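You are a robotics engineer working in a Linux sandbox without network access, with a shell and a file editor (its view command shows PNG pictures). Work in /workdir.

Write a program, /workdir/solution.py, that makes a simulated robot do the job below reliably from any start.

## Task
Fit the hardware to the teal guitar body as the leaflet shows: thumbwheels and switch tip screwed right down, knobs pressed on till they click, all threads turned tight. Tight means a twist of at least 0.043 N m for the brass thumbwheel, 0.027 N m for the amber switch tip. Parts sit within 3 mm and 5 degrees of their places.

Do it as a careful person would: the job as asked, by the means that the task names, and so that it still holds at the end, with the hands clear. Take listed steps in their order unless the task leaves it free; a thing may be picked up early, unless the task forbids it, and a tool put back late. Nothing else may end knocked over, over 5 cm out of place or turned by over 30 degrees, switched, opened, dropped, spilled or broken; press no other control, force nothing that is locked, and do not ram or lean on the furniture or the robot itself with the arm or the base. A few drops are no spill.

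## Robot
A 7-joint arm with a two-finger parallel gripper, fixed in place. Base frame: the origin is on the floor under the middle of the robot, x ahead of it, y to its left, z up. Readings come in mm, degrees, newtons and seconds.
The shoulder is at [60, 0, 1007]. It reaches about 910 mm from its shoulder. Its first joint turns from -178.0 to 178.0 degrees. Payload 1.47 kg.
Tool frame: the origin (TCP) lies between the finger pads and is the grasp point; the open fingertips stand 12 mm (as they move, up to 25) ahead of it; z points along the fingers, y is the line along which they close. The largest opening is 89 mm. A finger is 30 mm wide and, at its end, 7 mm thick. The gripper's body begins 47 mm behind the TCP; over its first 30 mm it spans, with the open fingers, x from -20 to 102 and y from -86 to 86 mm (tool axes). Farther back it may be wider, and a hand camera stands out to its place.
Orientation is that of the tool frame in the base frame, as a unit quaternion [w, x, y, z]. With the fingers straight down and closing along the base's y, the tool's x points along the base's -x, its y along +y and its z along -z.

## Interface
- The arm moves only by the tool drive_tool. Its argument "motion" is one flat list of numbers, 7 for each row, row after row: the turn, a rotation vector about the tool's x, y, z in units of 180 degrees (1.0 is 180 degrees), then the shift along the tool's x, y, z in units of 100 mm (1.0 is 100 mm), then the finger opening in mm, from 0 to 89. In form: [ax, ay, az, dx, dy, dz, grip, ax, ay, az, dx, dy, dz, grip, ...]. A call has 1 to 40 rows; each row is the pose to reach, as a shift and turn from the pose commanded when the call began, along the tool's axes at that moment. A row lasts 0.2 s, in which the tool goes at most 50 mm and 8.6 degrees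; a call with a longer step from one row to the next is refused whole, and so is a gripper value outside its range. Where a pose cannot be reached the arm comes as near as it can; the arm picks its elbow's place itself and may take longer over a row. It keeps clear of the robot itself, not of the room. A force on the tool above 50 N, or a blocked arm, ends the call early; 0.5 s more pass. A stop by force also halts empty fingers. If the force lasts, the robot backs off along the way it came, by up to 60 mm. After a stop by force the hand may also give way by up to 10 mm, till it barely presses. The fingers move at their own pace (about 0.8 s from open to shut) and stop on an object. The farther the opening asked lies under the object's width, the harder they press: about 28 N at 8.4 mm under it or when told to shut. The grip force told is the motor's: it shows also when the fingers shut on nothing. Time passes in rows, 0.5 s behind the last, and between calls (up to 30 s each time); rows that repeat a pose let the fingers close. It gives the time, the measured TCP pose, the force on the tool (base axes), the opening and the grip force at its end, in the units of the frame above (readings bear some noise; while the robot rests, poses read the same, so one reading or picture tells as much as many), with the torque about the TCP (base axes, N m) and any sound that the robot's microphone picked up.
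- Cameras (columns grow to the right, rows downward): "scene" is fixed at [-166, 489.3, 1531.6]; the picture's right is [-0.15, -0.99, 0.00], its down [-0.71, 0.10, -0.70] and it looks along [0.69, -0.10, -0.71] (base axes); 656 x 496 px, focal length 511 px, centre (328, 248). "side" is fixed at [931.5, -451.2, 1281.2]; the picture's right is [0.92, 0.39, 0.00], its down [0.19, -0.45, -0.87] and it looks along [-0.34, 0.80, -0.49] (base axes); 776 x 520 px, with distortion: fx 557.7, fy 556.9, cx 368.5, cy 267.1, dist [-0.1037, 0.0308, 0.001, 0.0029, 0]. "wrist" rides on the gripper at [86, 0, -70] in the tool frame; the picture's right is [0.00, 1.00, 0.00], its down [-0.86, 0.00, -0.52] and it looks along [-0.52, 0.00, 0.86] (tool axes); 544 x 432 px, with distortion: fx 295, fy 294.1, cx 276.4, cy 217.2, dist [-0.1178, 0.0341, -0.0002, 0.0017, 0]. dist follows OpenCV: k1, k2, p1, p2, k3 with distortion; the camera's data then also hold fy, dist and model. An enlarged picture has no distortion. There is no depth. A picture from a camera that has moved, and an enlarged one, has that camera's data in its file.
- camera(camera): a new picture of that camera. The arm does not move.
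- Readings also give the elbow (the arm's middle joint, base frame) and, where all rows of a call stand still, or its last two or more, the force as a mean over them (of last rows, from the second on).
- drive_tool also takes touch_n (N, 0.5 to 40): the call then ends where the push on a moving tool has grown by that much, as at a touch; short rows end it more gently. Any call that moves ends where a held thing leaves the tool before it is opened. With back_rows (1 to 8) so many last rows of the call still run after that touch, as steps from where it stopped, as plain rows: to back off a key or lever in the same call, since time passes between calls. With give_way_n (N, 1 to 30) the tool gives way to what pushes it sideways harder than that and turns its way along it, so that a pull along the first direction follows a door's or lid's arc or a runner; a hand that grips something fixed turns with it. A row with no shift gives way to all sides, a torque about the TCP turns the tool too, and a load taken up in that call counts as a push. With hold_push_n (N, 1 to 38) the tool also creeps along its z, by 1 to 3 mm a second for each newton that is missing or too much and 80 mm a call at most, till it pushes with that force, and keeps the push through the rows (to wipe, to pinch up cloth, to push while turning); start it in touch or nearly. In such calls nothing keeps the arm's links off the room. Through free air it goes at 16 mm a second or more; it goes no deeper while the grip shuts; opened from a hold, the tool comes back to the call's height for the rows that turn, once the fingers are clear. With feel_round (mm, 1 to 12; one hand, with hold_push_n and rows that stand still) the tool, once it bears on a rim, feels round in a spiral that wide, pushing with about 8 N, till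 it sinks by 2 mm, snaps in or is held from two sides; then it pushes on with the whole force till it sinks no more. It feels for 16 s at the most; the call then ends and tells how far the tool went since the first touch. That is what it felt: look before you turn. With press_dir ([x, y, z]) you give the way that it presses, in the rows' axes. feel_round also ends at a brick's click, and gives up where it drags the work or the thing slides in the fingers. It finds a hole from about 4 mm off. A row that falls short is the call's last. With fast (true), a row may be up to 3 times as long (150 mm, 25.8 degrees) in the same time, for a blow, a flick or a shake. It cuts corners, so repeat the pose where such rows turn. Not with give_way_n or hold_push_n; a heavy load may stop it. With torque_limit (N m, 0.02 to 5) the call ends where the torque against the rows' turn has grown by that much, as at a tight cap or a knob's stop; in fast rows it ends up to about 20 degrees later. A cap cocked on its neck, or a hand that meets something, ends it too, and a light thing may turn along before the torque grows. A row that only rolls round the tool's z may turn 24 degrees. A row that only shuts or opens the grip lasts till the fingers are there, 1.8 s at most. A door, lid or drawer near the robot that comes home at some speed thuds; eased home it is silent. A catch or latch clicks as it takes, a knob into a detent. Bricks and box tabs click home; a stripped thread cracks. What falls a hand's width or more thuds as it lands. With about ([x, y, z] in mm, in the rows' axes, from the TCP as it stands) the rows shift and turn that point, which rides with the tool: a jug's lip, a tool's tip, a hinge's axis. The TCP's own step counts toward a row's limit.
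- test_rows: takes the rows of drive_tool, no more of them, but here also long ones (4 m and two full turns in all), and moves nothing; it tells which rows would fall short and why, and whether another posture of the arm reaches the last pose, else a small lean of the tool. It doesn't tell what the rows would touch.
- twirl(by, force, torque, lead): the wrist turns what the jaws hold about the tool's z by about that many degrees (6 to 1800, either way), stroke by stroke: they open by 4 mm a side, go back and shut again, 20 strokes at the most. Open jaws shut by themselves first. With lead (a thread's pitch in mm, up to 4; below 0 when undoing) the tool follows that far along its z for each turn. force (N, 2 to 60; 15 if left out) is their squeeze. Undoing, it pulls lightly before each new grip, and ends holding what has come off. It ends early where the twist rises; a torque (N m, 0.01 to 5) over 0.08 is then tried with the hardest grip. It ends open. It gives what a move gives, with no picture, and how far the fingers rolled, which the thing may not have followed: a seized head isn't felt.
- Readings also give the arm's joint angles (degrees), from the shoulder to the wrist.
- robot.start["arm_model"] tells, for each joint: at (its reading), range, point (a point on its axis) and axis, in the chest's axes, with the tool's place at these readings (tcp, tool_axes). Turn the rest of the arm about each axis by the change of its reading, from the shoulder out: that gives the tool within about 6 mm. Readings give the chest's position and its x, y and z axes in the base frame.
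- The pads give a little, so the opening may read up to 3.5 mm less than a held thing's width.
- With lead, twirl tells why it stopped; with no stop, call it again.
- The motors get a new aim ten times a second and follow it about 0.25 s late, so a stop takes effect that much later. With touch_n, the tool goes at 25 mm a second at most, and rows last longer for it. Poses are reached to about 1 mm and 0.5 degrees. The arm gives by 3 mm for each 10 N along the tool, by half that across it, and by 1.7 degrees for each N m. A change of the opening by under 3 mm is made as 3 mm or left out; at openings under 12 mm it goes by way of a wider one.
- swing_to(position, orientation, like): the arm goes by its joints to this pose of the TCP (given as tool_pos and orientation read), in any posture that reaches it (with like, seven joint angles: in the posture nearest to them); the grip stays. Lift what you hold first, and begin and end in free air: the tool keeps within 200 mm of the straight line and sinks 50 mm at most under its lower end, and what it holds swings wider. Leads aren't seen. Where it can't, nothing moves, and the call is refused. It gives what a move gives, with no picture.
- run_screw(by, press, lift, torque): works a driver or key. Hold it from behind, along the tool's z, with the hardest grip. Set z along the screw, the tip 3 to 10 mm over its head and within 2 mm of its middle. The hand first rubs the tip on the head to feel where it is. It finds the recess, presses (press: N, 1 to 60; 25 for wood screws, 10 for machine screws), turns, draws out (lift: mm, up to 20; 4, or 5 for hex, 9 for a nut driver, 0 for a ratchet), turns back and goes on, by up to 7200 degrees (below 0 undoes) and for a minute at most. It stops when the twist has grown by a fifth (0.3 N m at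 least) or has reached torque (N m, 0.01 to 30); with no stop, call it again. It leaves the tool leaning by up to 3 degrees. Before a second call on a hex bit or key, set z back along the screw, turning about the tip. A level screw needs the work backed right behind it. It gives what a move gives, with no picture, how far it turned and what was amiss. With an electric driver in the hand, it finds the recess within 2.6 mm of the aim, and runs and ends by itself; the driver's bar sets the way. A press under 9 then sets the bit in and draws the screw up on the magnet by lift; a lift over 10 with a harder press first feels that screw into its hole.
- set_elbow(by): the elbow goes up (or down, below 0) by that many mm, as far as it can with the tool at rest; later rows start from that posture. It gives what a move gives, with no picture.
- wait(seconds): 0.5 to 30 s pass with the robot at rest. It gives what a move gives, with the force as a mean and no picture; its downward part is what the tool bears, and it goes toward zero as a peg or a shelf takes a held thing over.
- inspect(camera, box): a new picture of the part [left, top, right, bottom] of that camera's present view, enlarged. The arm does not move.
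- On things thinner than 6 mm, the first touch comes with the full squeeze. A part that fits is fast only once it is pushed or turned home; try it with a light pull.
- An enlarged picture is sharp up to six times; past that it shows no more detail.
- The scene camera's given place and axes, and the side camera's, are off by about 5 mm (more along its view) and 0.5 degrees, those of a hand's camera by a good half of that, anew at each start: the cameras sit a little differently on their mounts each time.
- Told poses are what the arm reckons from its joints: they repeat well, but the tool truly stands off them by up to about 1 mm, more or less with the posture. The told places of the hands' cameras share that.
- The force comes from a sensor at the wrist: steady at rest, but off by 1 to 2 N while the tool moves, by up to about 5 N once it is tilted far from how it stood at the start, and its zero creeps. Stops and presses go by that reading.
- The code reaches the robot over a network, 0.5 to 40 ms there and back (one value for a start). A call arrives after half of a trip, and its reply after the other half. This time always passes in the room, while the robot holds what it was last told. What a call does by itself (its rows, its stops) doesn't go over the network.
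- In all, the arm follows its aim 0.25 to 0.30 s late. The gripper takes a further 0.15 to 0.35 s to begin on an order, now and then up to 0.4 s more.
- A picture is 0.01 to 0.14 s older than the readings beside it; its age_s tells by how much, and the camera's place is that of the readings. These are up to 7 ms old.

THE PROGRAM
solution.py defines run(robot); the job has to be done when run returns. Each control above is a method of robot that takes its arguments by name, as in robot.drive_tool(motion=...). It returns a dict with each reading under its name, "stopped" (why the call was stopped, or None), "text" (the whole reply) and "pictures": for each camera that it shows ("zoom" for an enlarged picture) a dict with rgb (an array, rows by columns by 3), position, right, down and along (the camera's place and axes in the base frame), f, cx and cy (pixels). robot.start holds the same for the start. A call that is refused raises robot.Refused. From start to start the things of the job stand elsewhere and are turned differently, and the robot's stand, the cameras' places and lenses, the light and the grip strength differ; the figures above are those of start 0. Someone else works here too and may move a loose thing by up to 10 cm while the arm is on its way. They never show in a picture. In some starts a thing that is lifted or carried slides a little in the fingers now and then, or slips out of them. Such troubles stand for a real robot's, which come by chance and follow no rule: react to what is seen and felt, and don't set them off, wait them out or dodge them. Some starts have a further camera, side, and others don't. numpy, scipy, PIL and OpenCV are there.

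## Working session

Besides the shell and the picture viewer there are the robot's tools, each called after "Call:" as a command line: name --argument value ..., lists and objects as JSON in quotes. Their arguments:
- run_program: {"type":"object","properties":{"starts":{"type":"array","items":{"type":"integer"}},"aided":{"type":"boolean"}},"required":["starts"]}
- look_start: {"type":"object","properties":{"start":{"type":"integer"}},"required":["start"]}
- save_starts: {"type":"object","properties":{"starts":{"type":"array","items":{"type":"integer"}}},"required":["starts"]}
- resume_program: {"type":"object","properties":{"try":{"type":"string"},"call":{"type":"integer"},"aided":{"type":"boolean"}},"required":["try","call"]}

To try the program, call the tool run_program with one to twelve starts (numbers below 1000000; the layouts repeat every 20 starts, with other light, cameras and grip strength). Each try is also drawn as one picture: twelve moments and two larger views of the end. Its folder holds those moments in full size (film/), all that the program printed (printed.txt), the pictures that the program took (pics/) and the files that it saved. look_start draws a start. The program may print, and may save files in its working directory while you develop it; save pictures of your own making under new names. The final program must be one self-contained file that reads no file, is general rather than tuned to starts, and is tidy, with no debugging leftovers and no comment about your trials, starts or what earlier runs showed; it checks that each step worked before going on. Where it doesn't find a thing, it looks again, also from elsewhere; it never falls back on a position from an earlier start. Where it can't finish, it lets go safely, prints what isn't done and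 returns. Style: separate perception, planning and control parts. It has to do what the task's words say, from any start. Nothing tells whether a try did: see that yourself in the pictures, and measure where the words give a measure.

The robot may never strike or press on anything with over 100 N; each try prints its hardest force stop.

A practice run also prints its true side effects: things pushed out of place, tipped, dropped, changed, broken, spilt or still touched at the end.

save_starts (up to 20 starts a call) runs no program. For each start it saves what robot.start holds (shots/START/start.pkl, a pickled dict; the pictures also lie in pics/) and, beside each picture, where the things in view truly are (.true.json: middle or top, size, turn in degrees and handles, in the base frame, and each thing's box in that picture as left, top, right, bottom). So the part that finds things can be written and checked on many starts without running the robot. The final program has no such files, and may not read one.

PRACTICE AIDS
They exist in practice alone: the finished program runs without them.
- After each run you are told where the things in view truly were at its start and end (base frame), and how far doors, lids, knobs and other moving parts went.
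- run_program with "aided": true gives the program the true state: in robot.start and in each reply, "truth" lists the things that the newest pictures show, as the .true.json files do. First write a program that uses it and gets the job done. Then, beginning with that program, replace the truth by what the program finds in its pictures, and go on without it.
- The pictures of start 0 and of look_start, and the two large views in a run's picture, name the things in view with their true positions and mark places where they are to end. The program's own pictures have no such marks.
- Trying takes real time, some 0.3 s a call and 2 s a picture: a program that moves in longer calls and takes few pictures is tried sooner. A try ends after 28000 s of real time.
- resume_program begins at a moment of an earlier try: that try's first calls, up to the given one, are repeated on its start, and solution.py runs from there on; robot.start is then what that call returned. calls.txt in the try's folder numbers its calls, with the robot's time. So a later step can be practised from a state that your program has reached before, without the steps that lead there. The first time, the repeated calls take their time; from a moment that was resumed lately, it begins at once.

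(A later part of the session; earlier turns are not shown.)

View /tmp/m.png

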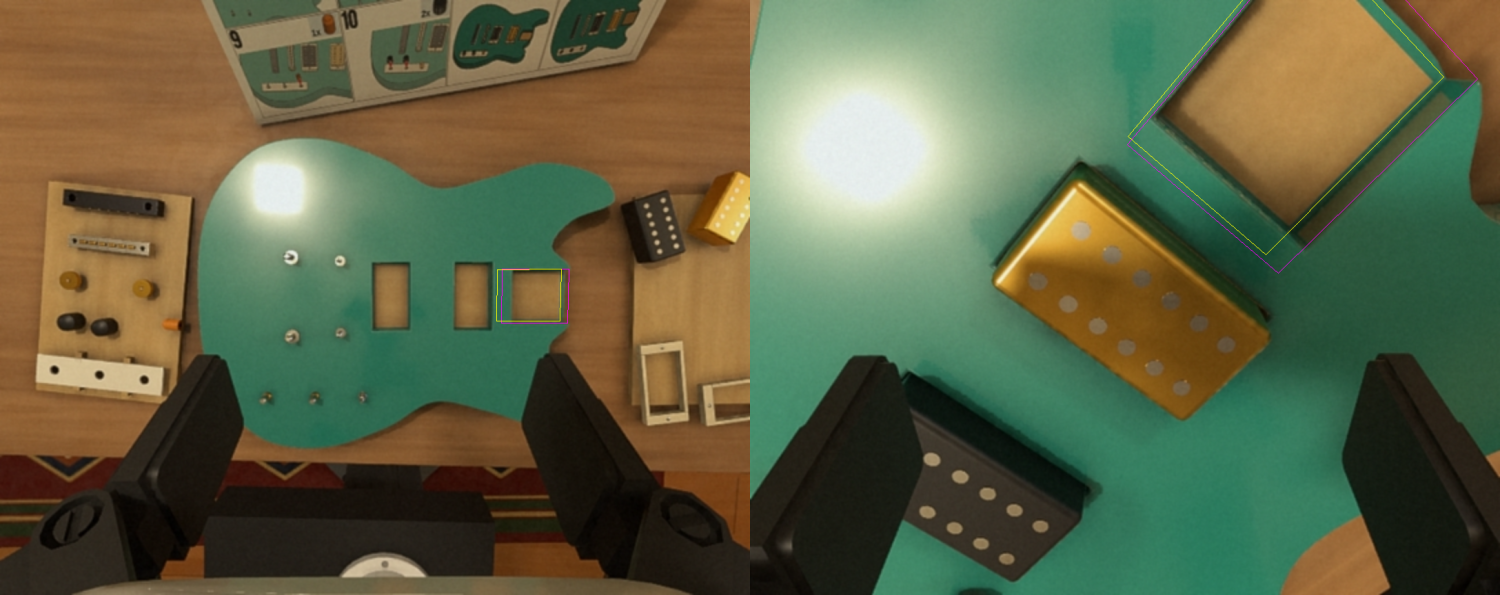

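```bash
cd /workdir && wc -l src/*.py && cat src/a_geometry.py
```

```text
  489 src/a_geometry.py
  661 src/b_perception.py
  332 src/c_planning.py
  298 src/d_control.py
  349 src/e_job.py
 2129 total
"""Fits the hardware to the guitar body in the order of the leaflet.

Lengths are in mm, angles in degrees, and poses are 4 x 4 matrices in the base
frame. The file has five parts: geometry, perception, planning, control, the job.
"""
import copy
import itertools
from dataclasses import dataclass
from functools import cached_property, lru_cache

import cv2
import numpy as np
from scipy.ndimage import gaussian_filter1d
from scipy.spatial import ConvexHull
from scipy.spatial.transform import Rotation


# =============================================================================
# Geometry: poses, and the shapes of the guitar, its hardware and the hand
# =============================================================================

def shift(x=0.0, y=0.0, z=0.0):
    pose = np.eye(4)
    pose[:3, 3] = x, y, z
    return pose


def turn(x=0.0, y=0.0, z=0.0):
    """The pose that turns by this rotation vector."""
    pose = np.eye(4)
    pose[:3, :3] = Rotation.from_rotvec([x, y, z], degrees=True).as_matrix()
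    return pose


def step_pose(step):
    """The pose for six numbers: a shift, then a rotation vector."""
    return shift(*step[:3]) @ turn(*step[3:])


def pose_step(pose):
    return np.r_[pose[:3, 3], Rotation.from_matrix(pose[:3, :3]).as_rotvec(degrees=True)]


def inverse(pose):
    back = np.eye(4)
    back[:3, :3] = pose[:3, :3].T
    back[:3, 3] = -pose[:3, :3].T @ pose[:3, 3]
    return back


def raised(pose, height):
    return shift(z=height) @ pose


def apply(pose, points):
    return np.asarray(points, float) @ pose[:3, :3].T + pose[:3, 3]


def turn_between(start, end):
    """The angle by which one pose is turned against the other."""
    return float(np.linalg.norm(pose_step(inverse(start) @ end)[3:]))


def unit(vectors):
    return vectors / (np.linalg.norm(vectors, axis=-1, keepdims=True) + 1e-12)


def wrap(angle, period=360.0):
    return (angle + period / 2) % period - period / 2


def heading(vector):
    return float(np.degrees(np.arctan2(vector[1], vector[0])))


def tilt(pose):
    """The angle between the pose's z axis and straight up."""
    return float(np.degrees(np.arccos(np.clip(pose[2, 2], -1, 1))))


def upright(pose, level=None):
    """The pose without its tilt, and at this level."""
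    return shift(*pose[:2, 3], pose[2, 3] if level is None else level) @ turn(z=heading(pose[:3, 0]))


def box_corners(*ranges):
    return np.array(list(itertools.product(*ranges)), float)


def surface_points(ranges, spacing):
    axes = [np.linspace(a, b, int(abs(b - a) / spacing) + 2) for a, b in ranges]
    points = box_corners(*axes)
    return points[np.any([np.isin(points[:, k], ranges[k]) for k in range(3)], axis=0)]


def circle_points(radius, z, centre=(0, 0), count=48):
    angle = np.linspace(0, 2 * np.pi, count, endpoint=False)
    return np.c_[centre[0] + radius * np.cos(angle), centre[1] + radius * np.sin(angle),
                 np.full(count, float(z))]


def rectangle_points(half_x, half_y, z, centre=(0, 0)):
    signs = np.array([(-1, -1), (1, -1), (1, 1), (-1, 1)])
    return np.c_[signs * (half_x, half_y) + centre, np.full(4, float(z))]


def turned_points(profile, centre=(0, 0)):
    """Points of the solid that a profile of (radius, z) pairs sweeps about z."""
    return np.vstack([circle_points(radius, z, centre, 40) for radius, z in profile])


def resample(corners, spacing, least=12):
    """Evenly spaced points of a closed polygon, with its direction at each."""
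    sides = np.roll(corners, -1, axis=0) - corners
    lengths = np.linalg.norm(sides, axis=1)
    ends = np.cumsum(lengths)
    count = max(least, int(ends[-1] / spacing))
    along = (np.arange(count) + 0.5) * ends[-1] / count
    side = np.searchsorted(ends, along)
    directions = unit(sides[side])
    return corners[side] + directions * (along - ends[side] + lengths[side])[:, None], directions


class Solid:
    """The convex hull of some points."""

    def __init__(self, points):
        hull = ConvexHull(points)
        self.points = hull.points[hull.vertices]
        self.planes = np.unique(np.round(hull.equations, 5), axis=0)
        self.centre = (self.points.min(0) + self.points.max(0)) / 2
        self.radius = np.linalg.norm(self.points - self.centre, axis=1).max()

    def contains(self, points):
        return (points @ self.planes[:, :3].T + self.planes[:, 3]).max(1) < 0.1

    def silhouette(self, eye, spacing):
        along = unit(self.centre - eye)
        across = unit(np.cross(along, np.eye(3)[np.argmin(abs(along))]))
        rays = self.points - eye
        flat = np.c_[rays @ across, rays @ np.cross(along, across)] / (rays @ along)[:, None]
        order = cv2.convexHull((flat * 1000).astype(np.float32), returnPoints=False)
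        return resample(self.points[order.ravel()], spacing)

    def hides(self, points, eye, margin):
        """Which points the solid, grown by the margin, hides from the eye."""
        rays = eye - points
        miss = np.linalg.norm(np.cross(self.centre - points, unit(rays)), axis=1)
        hidden = miss < self.radius + 2 * abs(margin)
        if hidden.any():
            height = points[hidden] @ self.planes[:, :3].T + self.planes[:, 3] - margin
            slope = rays[hidden] @ self.planes[:, :3].T
            cross = -height / np.where(abs(slope) < 1e-9, 1e-9, slope)
            enter = np.where(slope <= -1e-9, cross, 0).max(1).clip(0)
            hidden[hidden] = enter < np.where(slope > -1e-9, cross, 1).min(1).clip(None, 1)
        return hidden


class Shape:
    """A rigid thing as it shows in pictures: creases, and solids with silhouettes."""

    def __init__(self, creases=(), rounded=(), solids=(), spacing=1.5):
        samples = [resample(np.asarray(crease, float), spacing) for crease in creases]
        self.points = np.vstack([s[0] for s in samples] + [np.zeros((0, 3))])
        self.directions = np.vstack([s[1] for s in samples] + [np.zeros((0, 3))])
        self.rounded = [Solid(points) for points in rounded]
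        self.solids = self.rounded + [Solid(points) for points in solids]
        self.spacing = spacing
        points = np.vstack([self.points] + [solid.points for solid in self.solids])
        self.low, self.high = points.min(0), points.max(0)
        self.middle = (self.low + self.high) / 2

    def hides(self, points, eye, margin):
        hidden = np.zeros(len(points), bool)
        for solid in self.solids:
            hidden |= solid.hides(points, eye, margin)
        return hidden

    def bounds(self, margin=0.0):
        """The corners of the box round the shape."""
        return box_corners(*zip(self.low - margin, self.high + margin))

    @cached_property
    def shell(self):
        """Points all over the box round the shape."""
        return surface_points(list(zip(self.low, self.high)), 3)

    @cached_property
    def underside(self):
        """Points spread over the face on which the shape stands."""
        points = box_corners(*[np.linspace(-half, half, int(half) + 1) for half in self.high[:2] - 0.1], (2,))
        return points[np.any([solid.contains(points) for solid in self.solids], axis=0)] * (1, 1, 0)

    @cached_property
    def core(self):
        """Points well inside the solids."""
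        return np.vstack([(s.centre + 0.6 * (s.points - s.centre))[::1 + len(s.points) // 40]
                          for s in self.solids if s.radius > 8])

    def contour(self, eye):
        """The edge points seen from the eye, and the edges' directions there."""
        outlines = [solid.silhouette(eye, self.spacing) for solid in self.rounded]
        points = np.vstack([self.points] + [o[0] for o in outlines])
        directions = np.vstack([self.directions] + [o[1] for o in outlines])
        seen = ~self.hides(points, eye, -0.15)
        return points[seen], directions[seen]


class Assembly:
    """Shapes that are fixed to one another, each with its pose."""

    def __init__(self, members):
        self.members = members

    def contour(self, eye):
        contours = []
        for member in self.members:
            shape, pose = member
            points, directions = shape.contour(apply(inverse(pose), eye))
            points, directions = apply(pose, points), directions @ pose[:3, :3].T
            seen = ~hidden_by([other for other in self.members if other is not member], points, eye)
            contours.append((points[seen], directions[seen]))
        return tuple(map(np.vstack, zip(*contours)))


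def hidden_by(blockers, points, eye):
    """Which points lie behind any of the shapes, each given with its pose."""
    hidden = np.zeros(len(points), bool)
    for shape, pose in blockers:
        back = inverse(pose)
        hidden[~hidden] = shape.hides(apply(back, points[~hidden]), apply(back, eye), 0.7)
    return hidden


def box_creases(half_x, half_y, height):
    return [rectangle_points(half_x, half_y, z) for z in (0, height)]


def bar_shape(half_x, half_y, height, holes, hole_radius, studs=()):
    creases = box_creases(half_x, half_y, height)
    creases += [circle_points(hole_radius, height, (0, y)) for y in holes]
    block = box_corners((-half_x, half_x), (-half_y, half_y), (0, height))
    return Shape(creases, rounded=studs, solids=[block])


def pickup_shape():
    ball = 2 * unit(box_corners(*[np.linspace(-1, 1, 6)] * 3))
    cover = (box_corners((-17, 17), (-33, 33), (2, 24))[:, None] + ball).reshape(-1, 3)
    poles = [circle_points(2.4, 26.3, (x, y)) for x in (-9, 9) for y in range(-25, 26, 10)]
    return Shape(poles, rounded=[cover])


def ring_shape():
    walls = [box_corners((s * 19.75, s * 23.5), (-46, 46), (0, 7.4)) for s in (-1, 1)]
    walls += [box_corners((-23.5, 23.5), (s * 35.75, s * 46), (0, 7.4)) for s in (-1, 1)]
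    return Shape(box_creases(23.4, 45.9, 7.4) + box_creases(19.75, 35.75, 7.4), solids=walls)


# The guitar's frame lies on its top, in the middle of the bridge pickup's cavity,
# with x toward the neck.
USUAL_TABLE = 740.0
BODY_HEIGHT = 42.0
BOARD_HEIGHT = 8.0
CAVITIES = ((0, 0), (85, 0))
BRIDGE_POSTS = ((-52, 37), (-52, -37))
TAIL_STUDS = ((-102, 41), (-102, -41))
POT_SHAFTS = ((-80, -105), (-130, -105))
SWITCH_POST = (-30, -105)
FLANK = [(-200, 0), (-199, 30), (-195, 62), (-188, 89), (-174, 115), (-151, 140), (-120, 158),
         (-90, 162), (-60, 159), (-30, 150), (2, 136), (34, 115), (47, 111), (61, 111),
         (76, 113), (138, 134), (155, 136)]
HORNS = [(184, 133), (214, 122), (227, 105), (221, 94), (188, 80), (166, 58), (166, 46),
         (184, 29), (184, -29), (164, -52), (170, -78), (186, -94), (190, -104), (186, -119),
         (170, -133)]
OUTLINE = np.array([(x, y, 0) for x, y in FLANK + HORNS] + [(x, -y, 0) for x, y in FLANK[:0:-1]],
                   float)


def guitar_shape():
    creases, rounded, solids = [], [], []
    for centre in CAVITIES:
        creases += [rectangle_points(19.85, 35.85, -1.2, centre), rectangle_points(17.7, 33.7, -12, centre)]
        rims = [rectangle_points(19.85 + out, 35.85 + out, z, centre)
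                for out, z in ((0, -16), (0, -1.2), (1.2, 0), (9, 0))]
        solids += [np.vstack([rim[[k - 1, k]] for rim in rims]) for k in range(4)]
    for centre in BRIDGE_POSTS:
        creases.append(circle_points(5, 4, centre))
        rounded.append(turned_points([(2, 4), (2, 23), (0.6, 24)], centre))
    for centre in TAIL_STUDS:
        creases += [circle_points(r, z, centre) for r, z in ((7, 3), (3.45, 19.4), (2, 21))]
        solids.append(turned_points([(3.45, 3), (3.45, 19.4), (2, 21)], centre))
    for centre in POT_SHAFTS:
        creases += [circle_points(r, z, centre) for r, z in ((4.5, 2.8), (3, 15.9), (2, 17))]
        solids.append(turned_points([(3, 3), (3, 15.9), (2, 17)], centre))
    creases += [circle_points(r, z, SWITCH_POST) for r, z in ((4.5, 2.8), (3, 8), (1, 18))]
    rounded.append(turned_points([(2, 8), (2, 16.7), (1, 18)], SWITCH_POST))
    solids.append(turned_points([(3, 3), (3, 8)], SWITCH_POST))
    return Shape(creases, rounded, solids)


LEAFLET_ZONE = box_corners((-170, 280), (215, 400), (0, 240))
GUITAR = guitar_shape()
GUITAR_TOP = Shape([OUTLINE] + [rectangle_points(20.4, 36.4, 0, c) for c in CAVITIES], spacing=5.0)
BOARD = Shape([rectangle_points(80, 120, BOARD_HEIGHT)], spacing=5.0)


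@dataclass(frozen=True)
class Hold:
    """Two parallel faces by which the fingers can take a part."""
    width: float            # from one face to the other
    length: float
    heights: tuple          # from where to where the faces reach over the part's underside
    lengthwise: bool = False    # the fingers close along the part's y, not along its x
    offset: float = 0.0     # from the part's middle, along the line of closing
    cost: float = 0.0

    @property
    def levels(self):
        return np.arange(self.heights[0] + 0.25, self.heights[1], 0.5)


@dataclass(frozen=True, eq=False)
class Kind:
    """A kind of part. Its frame lies in the middle of its underside, with y along its length."""
    name: str
    colour: str
    shape: Shape
    holds: tuple
    entry: float            # how high over the guitar's top it meets its posts or its rim,
    rest: float             # how high it comes to rest when it is put on,
    home: float             # and how high it ends
    round: bool = False
    rack: tuple = ()        # the peg or the rails on which it may be laid out
    twist: float = 0.0      # the twist in N m at which its thread is tight
    clicks: bool = False

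    @property
    def spins(self):
        """The turns about its z axis that leave the part as it is."""
        return [turn(z=angle) for angle in range(0, 360, 15 if self.round else 180)]

    @property
    def rack_height(self):
        return -self.rack[0][:, 2].min()

    @property
    def rolls(self):
        return self.round and self.shape.high[2] > self.shape.high[0]

    @property
    def least_score(self):
        """How much of its outline has to show; less where its colour gives it away."""
        return 0.4 if self.colour == 'black' else 0.52

    def is_lying(self, pose):
        return self.rolls and tilt(pose) > 45


def pickup_kind(name, colour):
    holds = Hold(38, 66, (2, 24)), Hold(70, 34, (2, 24), lengthwise=True, cost=0.6)
    return Kind(name, colour, pickup_shape(), holds, entry=0, rest=-12, home=-12)


BLACK_PICKUP = pickup_kind('black pickup', 'black')
GOLD_PICKUP = pickup_kind('gold pickup', 'gold')
RING = Kind('pickup ring', 'grey', ring_shape(),
            (Hold(47, 92, (0, 7.4)), Hold(10.2, 24, (0, 7.4), True, offset=40.85, cost=2.0)),
            entry=14.5, rest=0, home=0)
BRIDGE = Kind('bridge', 'grey',
              bar_shape(6.9, 43.9, 10.7, (-37, 37), 2.8,
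                        [box_corners((-2, 2), (y - 3.8, y + 3.8), (10.7, 14.2))
                         for y in 10.4 * (np.arange(6) - 2.5)]),
              (Hold(14, 88, (0, 10.7)),), entry=24, rest=9, home=9)
TAILPIECE = Kind('tailpiece', 'grey', bar_shape(8.9, 50.9, 12.9, (-41, 41), 4.3),
                 (Hold(18, 102, (0, 12.9)),), entry=21, rest=3, home=3)
PLATE = Kind('control plate', 'grey', bar_shape(16, 70, 3, (-50, 0, 50), 5.25),
             (Hold(32, 140, (0, 3)),), entry=18, rest=0, home=0,
             rack=tuple(box_corners((-23, 23), (y - 4, y + 4), (-8, 0)) for y in (-27, 27)))
WHEEL = Kind('thumbwheel', 'gold',
             Shape([circle_points(10, 5), circle_points(2.2, 5)],
                   [turned_points([(10, 0), (10, 5)])], spacing=1.0),
             (Hold(20, 2, (0, 5)),), entry=24, rest=7, home=4, round=True, twist=0.043,
             rack=(turned_points([(4, -7), (2, 5)]),))
TIP = Kind('switch tip', 'amber',
           Shape([circle_points(2.9, 0)],
                 [turned_points([(6.2, 0), (6.2, 14.9), (4.8, 17), (3.1, 18.4), (0.1, 19)])], spacing=0.7),
           (Hold(12.4, 2, (0, 14)),), entry=18, rest=10.5, home=8, round=True, twist=0.027)
KNOB = Kind('knob', 'black',
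            Shape([], [turned_points([(9.9, 0), (10, 13), (9.1, 16.2), (5.9, 18.2), (0.1, 19.1)])],
                  spacing=1.0),
            (Hold(19.8, 2, (0, 14)),), entry=17, rest=5, home=3.5, round=True, clicks=True)
UNFASTENED = RING, BLACK_PICKUP, GOLD_PICKUP, BRIDGE, TAILPIECE
KINDS = PLATE, *UNFASTENED, WHEEL, KNOB, TIP


@dataclass(frozen=True)
class Step:
    """A step of the leaflet: a part, and its place in the guitar's frame."""
    kind: Kind
    place: tuple
    yaw: float = 0.0
    around: 'Step' = None   # the part that this one goes round

    def seat(self, height):
        return shift(*self.place, height) @ turn(z=self.yaw)


PICKUP_STEPS = Step(BLACK_PICKUP, CAVITIES[0]), Step(GOLD_PICKUP, CAVITIES[1])
STEPS = [*(Step(WHEEL, post) for post in BRIDGE_POSTS), *PICKUP_STEPS,
         *(Step(RING, step.place, around=step) for step in PICKUP_STEPS),
         Step(BRIDGE, (BRIDGE_POSTS[0][0], 0)), Step(TAILPIECE, (TAIL_STUDS[0][0], 0)),
         Step(PLATE, POT_SHAFTS[0], 90), Step(TIP, SWITCH_POST),
         *(Step(KNOB, shaft) for shaft in POT_SHAFTS)]


def fingertip_reach(opening):
    """How far the fingertips stand ahead of the TCP; they swing on 55 mm links."""
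    return float(np.sqrt(55 ** 2 - (opening / 2 - 9) ** 2) - 30)


HAND_BODY = [((-38, 38), (-52, 52), (-300, -47)), ((60, 104), (-22, 22), (-100, -55))]


def finger_blocks(opening):
    """The fingers as boxes in the tool frame: pads, backs and links."""
    tip, half = fingertip_reach(opening), opening / 2
    return [block for s in (-1, 1) for block in (
        ((-15, 15), (s * half, s * (half + 7)), (tip - 42, tip)),
        ((-8, 8), (s * half, s * (half + 13)), (tip - 42, tip - 7)),
        ((-15, 15), (s * half, s * (half + 42)), (-90, tip - 40)))]


@lru_cache(maxsize=None)
def fingers_shape(opening):
    return Shape(solids=[box_corners(*block) for block in finger_blocks(opening)])


@lru_cache(maxsize=None)
def hand_points(opening):
    """Points all over the hand, closest together at the fingertips."""
    blocks = zip(finger_blocks(opening) + HAND_BODY, (4, 4, 12) * 2 + (20, 12))
    return np.vstack([surface_points(block, spacing) for block, spacing in blocks])


def fingertip_soles(opening):
    """The end faces of the two fingers, a little proud."""
    end, half = fingertip_reach(opening) - 0.5, opening / 2
    return [box_corners((-15, 15), (s * (half + 1), s * (half + 7)), (end,)) for s in (-1, 1)]


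def fingertips_shape(opening):
    """The ends of the fingers' plates and pads; they serve to calibrate the hand's camera."""
    def slab(half_x, ys, end):
        arc = [(half_x - 3 + 3 * np.cos(a), end - 3 + 3 * np.sin(a))
               for a in np.radians([0, 30, 60, 90])]
        return [(s * x, y, z) for x, z in arc + [(half_x, end - 17)] for y in ys for s in (-1, 1)]

    tip, half = fingertip_reach(opening), opening / 2
    finger = np.array(slab(15.2, (half + 2.1, half + 7.05), tip)
                      + slab(14.35, (half, half + 2.1), tip - 1.1))
    return Shape(rounded=[finger, finger * (1, -1, 1)], spacing=0.5)


class Relief:
    """How high things stand on the table, on a millimetre grid."""
    CORNER, SIZE = np.array([-500, -1000]), (2000, 1700)

    def __init__(self, table):
        self.heights = np.full(self.SIZE, table, np.float32)
        self.grown = {0: self.heights}

    def paint(self, outline, height):
        cv2.fillPoly(self.heights, [np.int32(np.round(outline[:, :2] - self.CORNER))], float(height))

    def add(self, solids):
        """Stands convex things on it, each given by its points."""
        for points in sorted(solids, key=lambda points: points[:, 2].max()):
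            self.paint(cv2.convexHull(np.float32(points[:, :2]))[:, 0], points[:, 2].max())

    def under(self, points, margin=0):
        """The greatest height within the margin of each point."""
        if margin not in self.grown:
            disc = cv2.getStructuringElement(cv2.MORPH_ELLIPSE, (2 * margin + 1,) * 2)
            self.grown[margin] = cv2.dilate(self.heights, disc)
        columns, rows = np.int32(np.round(points[:, :2] - self.CORNER)).T
        return self.grown[margin][rows.clip(0, self.SIZE[0] - 1), columns.clip(0, self.SIZE[1] - 1)]

    def clearance(self, points, margin):
        return float((points[:, 2] - self.under(points, margin)).min())
```

```bash
cd /workdir && sed -n 1,400p src/b_perception.py
```

```text
# =============================================================================
# Perception
# =============================================================================

def edge_field(image, faint):
    """For each pixel, the doubled direction of its colour edge; near zero where there is none."""
    smooth = cv2.GaussianBlur(image, (0, 0), 0.8)
    across, down = (cv2.Sobel(smooth, cv2.CV_32F, *order, scale=1 / 8) for order in ((1, 0), (0, 1)))
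    xx, yy, xy = (across * across).sum(2), (down * down).sum(2), (across * down).sum(2)
    return np.dstack([xx - yy, 2 * xy]) / (xx + yy + (2.5 * faint) ** 2)[:, :, None]


def doubled(normals):
    return np.c_[normals[:, 0] ** 2 - normals[:, 1] ** 2, 2 * normals[:, 0] * normals[:, 1]]


class View:
    """An enlarged (so undistorted) picture and the camera that took it."""

    def __init__(self, picture, mount_error=None, blockers=()):
        self.image = np.asarray(picture['rgb'], np.float32)
        self.size = np.array(self.image.shape[1::-1])
        self.focal = float(picture['f'])
        self.centre = np.array([picture['cx'], picture['cy']]) - 0.5
        axes = np.array([picture['right'], picture['down'], picture['along']], float).T
        self.told = shift(*picture['position'])
        self.told[:3, :3] = Rotation.from_matrix(axes).as_matrix()
        self.pose = self.told if mount_error is None else self.told @ mount_error
        self.blockers = list(blockers)
        grain = cv2.Laplacian(self.image[:, :, 1], cv2.CV_32F)
        self.faint = 1.5 + 0.3 * float(np.median(abs(grain)))

    @property
    def eye(self):
        return self.pose[:3, 3]

    def pixels(self, local):
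        """Pixels of points that are given in the camera's frame."""
        return self.focal * local[..., :2] / np.maximum(local[..., 2:], 1.0) + self.centre

    def project(self, points):
        return self.pixels(apply(inverse(self.pose), points))

    def holds(self, pixels):
        return ((pixels > 4) & (pixels < self.size - 5)).all(-1)

    def cast(self, pixels, level):
        """Where the rays through the pixels meet a level plane."""
        rays = np.c_[(pixels - self.centre) / self.focal, np.ones(len(pixels))] @ self.pose[:3, :3].T
        return self.eye + rays * ((level - self.eye[2]) / np.minimum(rays[:, 2], -0.3))[:, None]

    def shows(self, points):
        """Which points lie in the picture, and behind none of its blockers."""
        seen = self.holds(self.project(points))
        seen[seen] = ~hidden_by(self.blockers, points[seen], self.eye)
        return seen

    def behind(self, blockers):
        """The same view, with more things in the way."""
        view = copy.copy(self)
        view.blockers = self.blockers + list(blockers)
        return view

    def sample(self, pixels):
        pixels = pixels.astype(np.float32)
        return cv2.remap(self.image, pixels[..., 0], pixels[..., 1], cv2.INTER_LINEAR,
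                         borderMode=cv2.BORDER_REPLICATE)

    @cached_property
    def edge_field(self):
        return edge_field(self.image, self.faint)

    def edge_offsets(self, pixels, normals, reach):
        """How far along each normal the likeliest edge lies, and whether there is one."""
        steps = np.arange(-np.ceil(reach) - 3, np.ceil(reach) + 3.1, 0.5)
        line = pixels[:, None] + steps[:, None] * normals[:, None]
        sideways = (normals[:, ::-1] * (-1, 1))[:, None]
        strips = [self.sample(line + k * sideways) for k in (-1.5, -0.5, 0.5, 1.5)]
        profile = gaussian_filter1d(np.mean(strips, axis=0), 2.0, axis=1, order=1)
        slope = 2 * np.linalg.norm(profile, axis=2)
        askew = gaussian_filter1d(strips[3] - strips[0], 2.0, axis=1)
        aligned = np.linalg.norm(askew, axis=2) / 3 < 0.6 * slope
        peak = np.zeros_like(aligned)
        peak[:, 1:-1] = (slope[:, 1:-1] > slope[:, :-2]) & (slope[:, 1:-1] >= slope[:, 2:])
        peak &= aligned & (abs(steps) <= reach) & (slope > self.faint)
        merit = peak * np.sqrt(slope) * np.exp(-(steps / reach) ** 2)
        rows, best = np.arange(len(pixels)), merit.argmax(1).clip(1, len(steps) - 2)
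        before, top, after = (slope[rows, best + k] for k in (-1, 0, 1))
        fine = 0.25 * (before - after) / np.minimum(before - 2 * top + after, -1e-6)
        return steps[best] + fine.clip(-0.25, 0.25), merit.max(1) > 0


@dataclass
class Edges:
    """The edge points of a shape in one view, matched with the picture's edges."""
    view: View
    points: np.ndarray      # in the shape's frame
    normals: np.ndarray     # in the picture
    targets: np.ndarray     # pixels where the edges were found
    found: np.ndarray
    scale: float            # pixels for a mm
    seen: float             # the share of the contour that the view shows

    def misfit(self, pose):
        pixels = self.view.project(apply(pose, self.points))
        return ((self.targets - pixels) * self.normals).sum(1)

    def score(self, pose):
        """The share of the points that lie on an edge; those of rarer directions count more."""
        bins = np.int32(np.arctan2(*self.normals.T) % np.pi / np.pi * 5.99)
        hits = self.found & (abs(self.misfit(pose)) < 0.5 + 0.2 * self.scale)
        return np.average(hits, weights=(np.bincount(bins)[bins] + len(bins) / 10) ** -0.7)

    def slopes(self, pose):
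        """How the edges move with a step of the shape, and with one of the camera."""
        to_camera = inverse(self.view.pose) @ pose
        local = apply(to_camera, self.points)
        depth = local[:, 2:]
        pull = self.view.focal / depth * np.c_[
            self.normals, -(self.normals * local[:, :2] / depth).sum(1)]
        own = pull @ to_camera[:3, :3]
        return np.c_[own, np.radians(np.cross(self.points, own)),
                     -pull, -np.radians(np.cross(local, pull))]


def visible_edges(shape, pose, view):
    """The shape's edge points that the view shows, each matched with its own pixel."""
    points, directions = shape.contour(apply(inverse(pose), view.eye))
    seen = view.shows(apply(pose, points))
    if seen.sum() < 6:
        return None
    points, directions = points[seen], directions[seen]
    pixels = view.project(apply(pose, points))
    along = unit(view.project(apply(pose, points + 0.1 * directions)) - pixels)
    scale = view.focal / np.median(apply(inverse(view.pose) @ pose, points)[:, 2])
    return Edges(view, points, along[:, ::-1] * (-1, 1), pixels, seen[seen], scale, seen.mean())


def match_edges(edges, reach):
    """Matches each edge point with the likeliest edge within reach."""
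    offsets, edges.found = edges.view.edge_offsets(edges.targets, edges.normals,
                                                   max(1.5, reach * edges.scale))
    edges.targets = edges.targets + offsets[:, None] * edges.normals
    return edges


def match_shifted(edges, reach):
    """Matches the whole contour at once, at the shift in the picture that suits it best."""
    radius = reach * edges.scale
    stride = max(1.0, radius / 12)
    steps = np.arange(-12, 13) * stride
    shifts = np.array([s for s in itertools.product(steps, steps) if np.hypot(*s) <= radius])
    places = (edges.targets + shifts[:, None]).astype(np.float32)
    found = cv2.remap(cv2.GaussianBlur(edges.view.edge_field, (0, 0), stride),
                      places[..., 0], places[..., 1], cv2.INTER_LINEAR)
    merit = (found * doubled(edges.normals)).sum((1, 2))
    merit *= 1 - 0.15 * (shifts ** 2).sum(1) / radius ** 2
    edges.targets = edges.targets + shifts[merit.argmax()]
    return edges


@dataclass
class Fit:
    pose: np.ndarray
    score: float    # the share of the visible edge points that lie on an edge
    seen: float     # the share of the edge points that were visible, in the best view


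def fit_shape(shape, guess, views, doubt, search=0.0, reaches=(1.5, 1.0, 0.6, 0.4), mount_doubt=None):
    """Moves the shape from the guess till its edges lie on those of the pictures.

    doubt tells how far off the guess may be, for a shift along and a turn about
    each of the shape's axes. With mount_doubt the views' common mount error is
    fitted too, and the views' poses are updated.
    """
    pose, camera = guess, views[0].pose
    count = 6 if mount_doubt is None else 12
    stiffness = np.r_[doubt, mount_doubt or ()] ** -2.0
    rounds = [(match_shifted, search)] * bool(search) + [(match_edges, reach) for reach in reaches]
    for matcher, reach in rounds:
        visible = [visible_edges(shape, pose, view) for view in views]
        matches = [matcher(edges, reach) for edges in visible if edges]
        if not matches:
            return Fit(guess, 0.0, 0.0)
        for _ in range(4):
            strayed = np.r_[pose_step(inverse(guess) @ pose),
                            pose_step(inverse(camera) @ views[0].pose)][:count]
            normal, pull = np.diag(stiffness), -stiffness * strayed
            for match in matches:
                misfit, slopes = match.misfit(pose), match.slopes(pose)[:, :count]
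                spread = max(0.4, reach * match.scale / 3)
                noise = 1.0 + 0.3 * match.scale
                weights = match.found / (1 + (misfit / spread) ** 2) / noise ** 2
                normal += slopes.T @ (slopes * weights[:, None])
                pull += slopes.T @ (misfit * weights)
            step = np.linalg.solve(normal, pull)
            pose = pose @ step_pose(step[:6])
            if mount_doubt:
                for view in views:
                    view.pose = view.pose @ step_pose(step[6:])
    score = np.average([m.score(pose) for m in matches], weights=[m.seen for m in matches])
    return Fit(pose, float(score), max(m.seen for m in matches))


def refit_each(shape, fit, views):
    """Scores a fit in each view apart, as the arm's postures put them a millimetre out.

    The pose is the one that suits the last view.
    """
    fits = [fit_shape(shape, fit.pose, [view], (1, 1, 0.7, 0.1, 0.1, 0.1), reaches=(1.5, 0.8, 0.5))
            for view in views]
    if not fit.seen:
        return fit
    return Fit(fits[-1].pose, np.average([f.score for f in fits], weights=[f.seen + 1e-6 for f in fits]),
               fit.seen)


def level_grid(low, high, level, cell):
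    """The points of a grid on a level plane, in rows along x."""
    xs, ys = (np.arange(low[k], high[k], cell) for k in (0, 1))
    return np.dstack([*np.meshgrid(xs, ys), np.full((len(ys), len(xs)), float(level))])


def on_level(eye, points, level):
    """Where the eye sees the points on a level plane."""
    return eye + (points - eye) * (level - eye[2]) / (points[..., 2:] - eye[2])


def peaks(merit, count, gap):
    """The indices of the highest points of a map, at least gap cells apart."""
    merit, found = merit.astype(np.float32), []
    while len(found) < count and merit.max() > 0:
        row, column = np.unravel_index(merit.argmax(), merit.shape)
        found.append((row, column))
        cv2.circle(merit, (int(column), int(row)), int(gap), 0, -1)
    return found


def teal_bodies(views, level):
    """Rough poses at which the pictures show a teal patch like the guitar's top."""
    cell, half = 5, 55
    grid = level_grid((-400, -900), (1100, 900), level, cell)
    teal = np.zeros(grid.shape[:2], np.float32)
    for view in views:
        pixels = view.project(grid)
        red, green, blue = np.moveaxis(view.sample(pixels), -1, 0)
        hue = (np.minimum(green, 1.35 * blue) - red) / (green + red + 20)
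        teal = np.maximum(teal, view.holds(pixels) * np.clip((hue - 0.02) / 0.08, 0, 1))
    yaws, merits = range(0, 360, 6), []
    for yaw in yaws:
        body = np.zeros((2 * half + 1,) * 2, np.float32)
        cv2.fillPoly(body, [np.int32(apply(turn(z=yaw), OUTLINE)[:, :2] / cell + half + 0.5)], 1)
        border = cv2.dilate(body, np.ones((13, 13))) - body
        merits.append(cv2.filter2D(teal, -1, (body - border / 2) / body.sum()))
    merits = np.array(merits)
    return [shift(*grid[at]) @ turn(z=yaws[merits[:, at[0], at[1]].argmax()])
            for at in peaks(merits.max(0) - 0.1, 3, 200 / cell)]


class EdgeMap:
    """A view laid onto a level plane, with a map of its edges for each of twelve directions."""
    BORDER = 130

    def __init__(self, view, level, cell):
        corners = view.cast(box_corners((0, view.size[0]), (0, view.size[1])), level)
        self.view, self.level, self.cell = view, level, cell
        fine = level_grid(corners.min(0), corners.max(0), level, cell / 2)
        pixels = view.project(fine)
        colours = view.sample(pixels)
        edges = edge_field(colours, view.faint) * view.holds(pixels)[..., None]
        self.grid = fine[::2, ::2]
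        self.colours = cv2.blur(colours, (7, 7))[::2, ::2]
        self.maps = []
        for angle in np.radians(np.arange(12) * 30):
            along = np.clip((edges @ np.float32([np.cos(angle), np.sin(angle)]) - 0.35) / 0.5, 0, 1)
            spread = cv2.GaussianBlur(cv2.dilate(along, np.ones((3, 3))), (0, 0), 0.8)
            self.maps.append(np.pad(spread[::2, ::2], self.BORDER))

    def covered(self, outlines):
        """Which cells lie within the outlines."""
        cells = np.zeros(self.grid.shape[:2], np.uint8)
        for outline in outlines:
            cv2.fillPoly(cells, [np.int32((outline[:, :2] - self.grid[0, 0, :2]) / self.cell)], 1)
        return cells > 0

    def merit(self, shape, pose, rows, columns, eye):
        """How well the shape's contour lies on edges, with its middle at each of these cells."""
        points, directions = shape.contour(apply(inverse(pose), eye))
        every = max(1, len(points) // 90)
        start, end, middle = (on_level(eye, apply(pose, p[::every]), self.level)
                              for p in (points, points + 0.1 * directions, shape.middle[None]))
        along = end - start
        bins = np.round(np.degrees(np.arctan2(along[:, 0], -along[:, 1])) / 15).astype(int) % 12
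        cells = np.round((start - middle)[:, :2] / self.cell).astype(int) + self.BORDER
        total = np.zeros((rows.stop - rows.start, columns.stop - columns.start), np.float32)
        for (x, y), k in zip(cells, bins):
            total += self.maps[k][rows.start + y:rows.stop + y, columns.start + x:columns.stop + x]
        return total / len(cells)

    def scan(self, shape, poses, count, gap, tiles=1, allowed=True):
        """The places where the shape, in one of these poses shifted sideways, matches best.

        With several tiles, each sees the shape from the camera's own direction.
        """
        merits = np.zeros((len(poses), *self.grid.shape[:2]), np.float32)
        cuts = [np.linspace(0, size, tiles + 1).astype(int) for size in self.grid.shape[:2]]
        for row, column in itertools.product(range(tiles), repeat=2):
            rows, columns = slice(*cuts[0][row:row + 2]), slice(*cuts[1][column:column + 2])
            middle = self.grid[rows, columns].mean((0, 1)) if tiles > 1 else self.view.eye
            eye = self.view.eye - middle * (1, 1, 0)
            for merit, pose in zip(merits, poses):
                merit[rows, columns] = self.merit(shape, pose, rows, columns, eye)
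        found = []
        for row, column in peaks(merits.max(0) * allowed - 0.3, count, gap / self.cell):
            pose = poses[merits[:, row, column].argmax()]
            middle = apply(pose, shape.middle)
            found.append(shift(*on_level(self.view.eye, self.grid[row, column], middle[2]) - middle) @ pose)
        return found


def find_guitar(view, level):
    """The best fit of the guitar's outline and cavities to an overview."""
    poses = [shift(z=level) @ turn(z=yaw) for yaw in range(0, 360, 2)]
    fits = [fit_shape(GUITAR_TOP, pose, [view], (8, 8, 15, 0.1, 0.1, 3), reaches=(8, 5, 3, 2))
            for pose in EdgeMap(view, level, 4.0).scan(GUITAR_TOP, poses, 3, 20)]
    best = max(fits, key=lambda fit: fit.score, default=None)
    return best and Fit(upright(best.pose), best.score, best.seen)


def find_board(views, level):
    """The pose of the board that the views show, or None."""
    poses = [shift(z=level) @ turn(z=yaw) for yaw in range(0, 180, 2)]
    guesses = [guess for view in views
               for guess in EdgeMap(view, level + BOARD_HEIGHT, 3.0).scan(BOARD, poses, 2, 20)]
    fits = [fit_shape(BOARD, guess, views, (5, 5, 1, 0.1, 0.1, 2), reaches=(5, 3, 2, 1))
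            for guess in guesses]
    best = max((refit_each(BOARD, fit, views) for fit in fits), key=lambda fit: fit.score, default=None)
    log('board', best and best.score) #dev
    if not best or best.score < 0.5:
        return None
    return upright(best.pose, level)


def has_colour(colour, rgb):
    """Glare turns gold white, so all that is not black passes for gold."""
    grey = rgb.min(-1) > 0.46 * rgb.max(-1)
    black = grey & (rgb.max(-1) < 165)
    return {'grey': grey, 'black': black, 'gold': ~black,
            'amber': rgb[..., 2] < 0.36 * rgb[..., 0]}[colour]


def shows_colour(kind, pose, views):
    """Whether the part has its colour in the view where it glares least."""
    points = apply(pose, kind.shape.core)
    shown = [(view, points[view.shows(points)]) for view in views]
    colours = [np.median(view.sample(view.project(seen)[None])[0], axis=0)
               for view, seen in shown if len(seen) > len(points) / 3]
    if kind.colour == 'grey':
        return any(has_colour('grey', rgb) for rgb in colours)
    return bool(colours) and has_colour(kind.colour, min(colours, key=np.sum))


def footprint(shape, pose):
    """The outline of the shape from above."""
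    points = np.vstack([solid.points for solid in shape.solids] or [shape.points])
    return cv2.convexHull(np.float32(apply(pose, points)[:, :2]))[:, 0]


@dataclass(eq=False)
class Thing:
    kind: Kind
    pose: np.ndarray
    score: float = 1.0

    @property
    def middle(self):
        return apply(self.pose, self.kind.shape.middle)

    @property
    def merit(self):
        """A small round outline lies on edges by chance more easily."""
        return self.score - 0.2 * self.kind.round

    def overlaps(self, other):
        outlines = [footprint(thing.kind.shape, thing.pose) for thing in (self, other)]
        return cv2.intersectConvexConvex(*outlines)[0] > 0.3 * min(map(cv2.contourArea, outlines))


@dataclass
class Held:
    """A part in the hand."""
    kind: Kind
    pose: np.ndarray        # in the tool frame
    width: float
    origin: 'Stance'        # how it was taken

    def thing(self, tool):
        return Thing(self.kind, tool @ self.pose)
```

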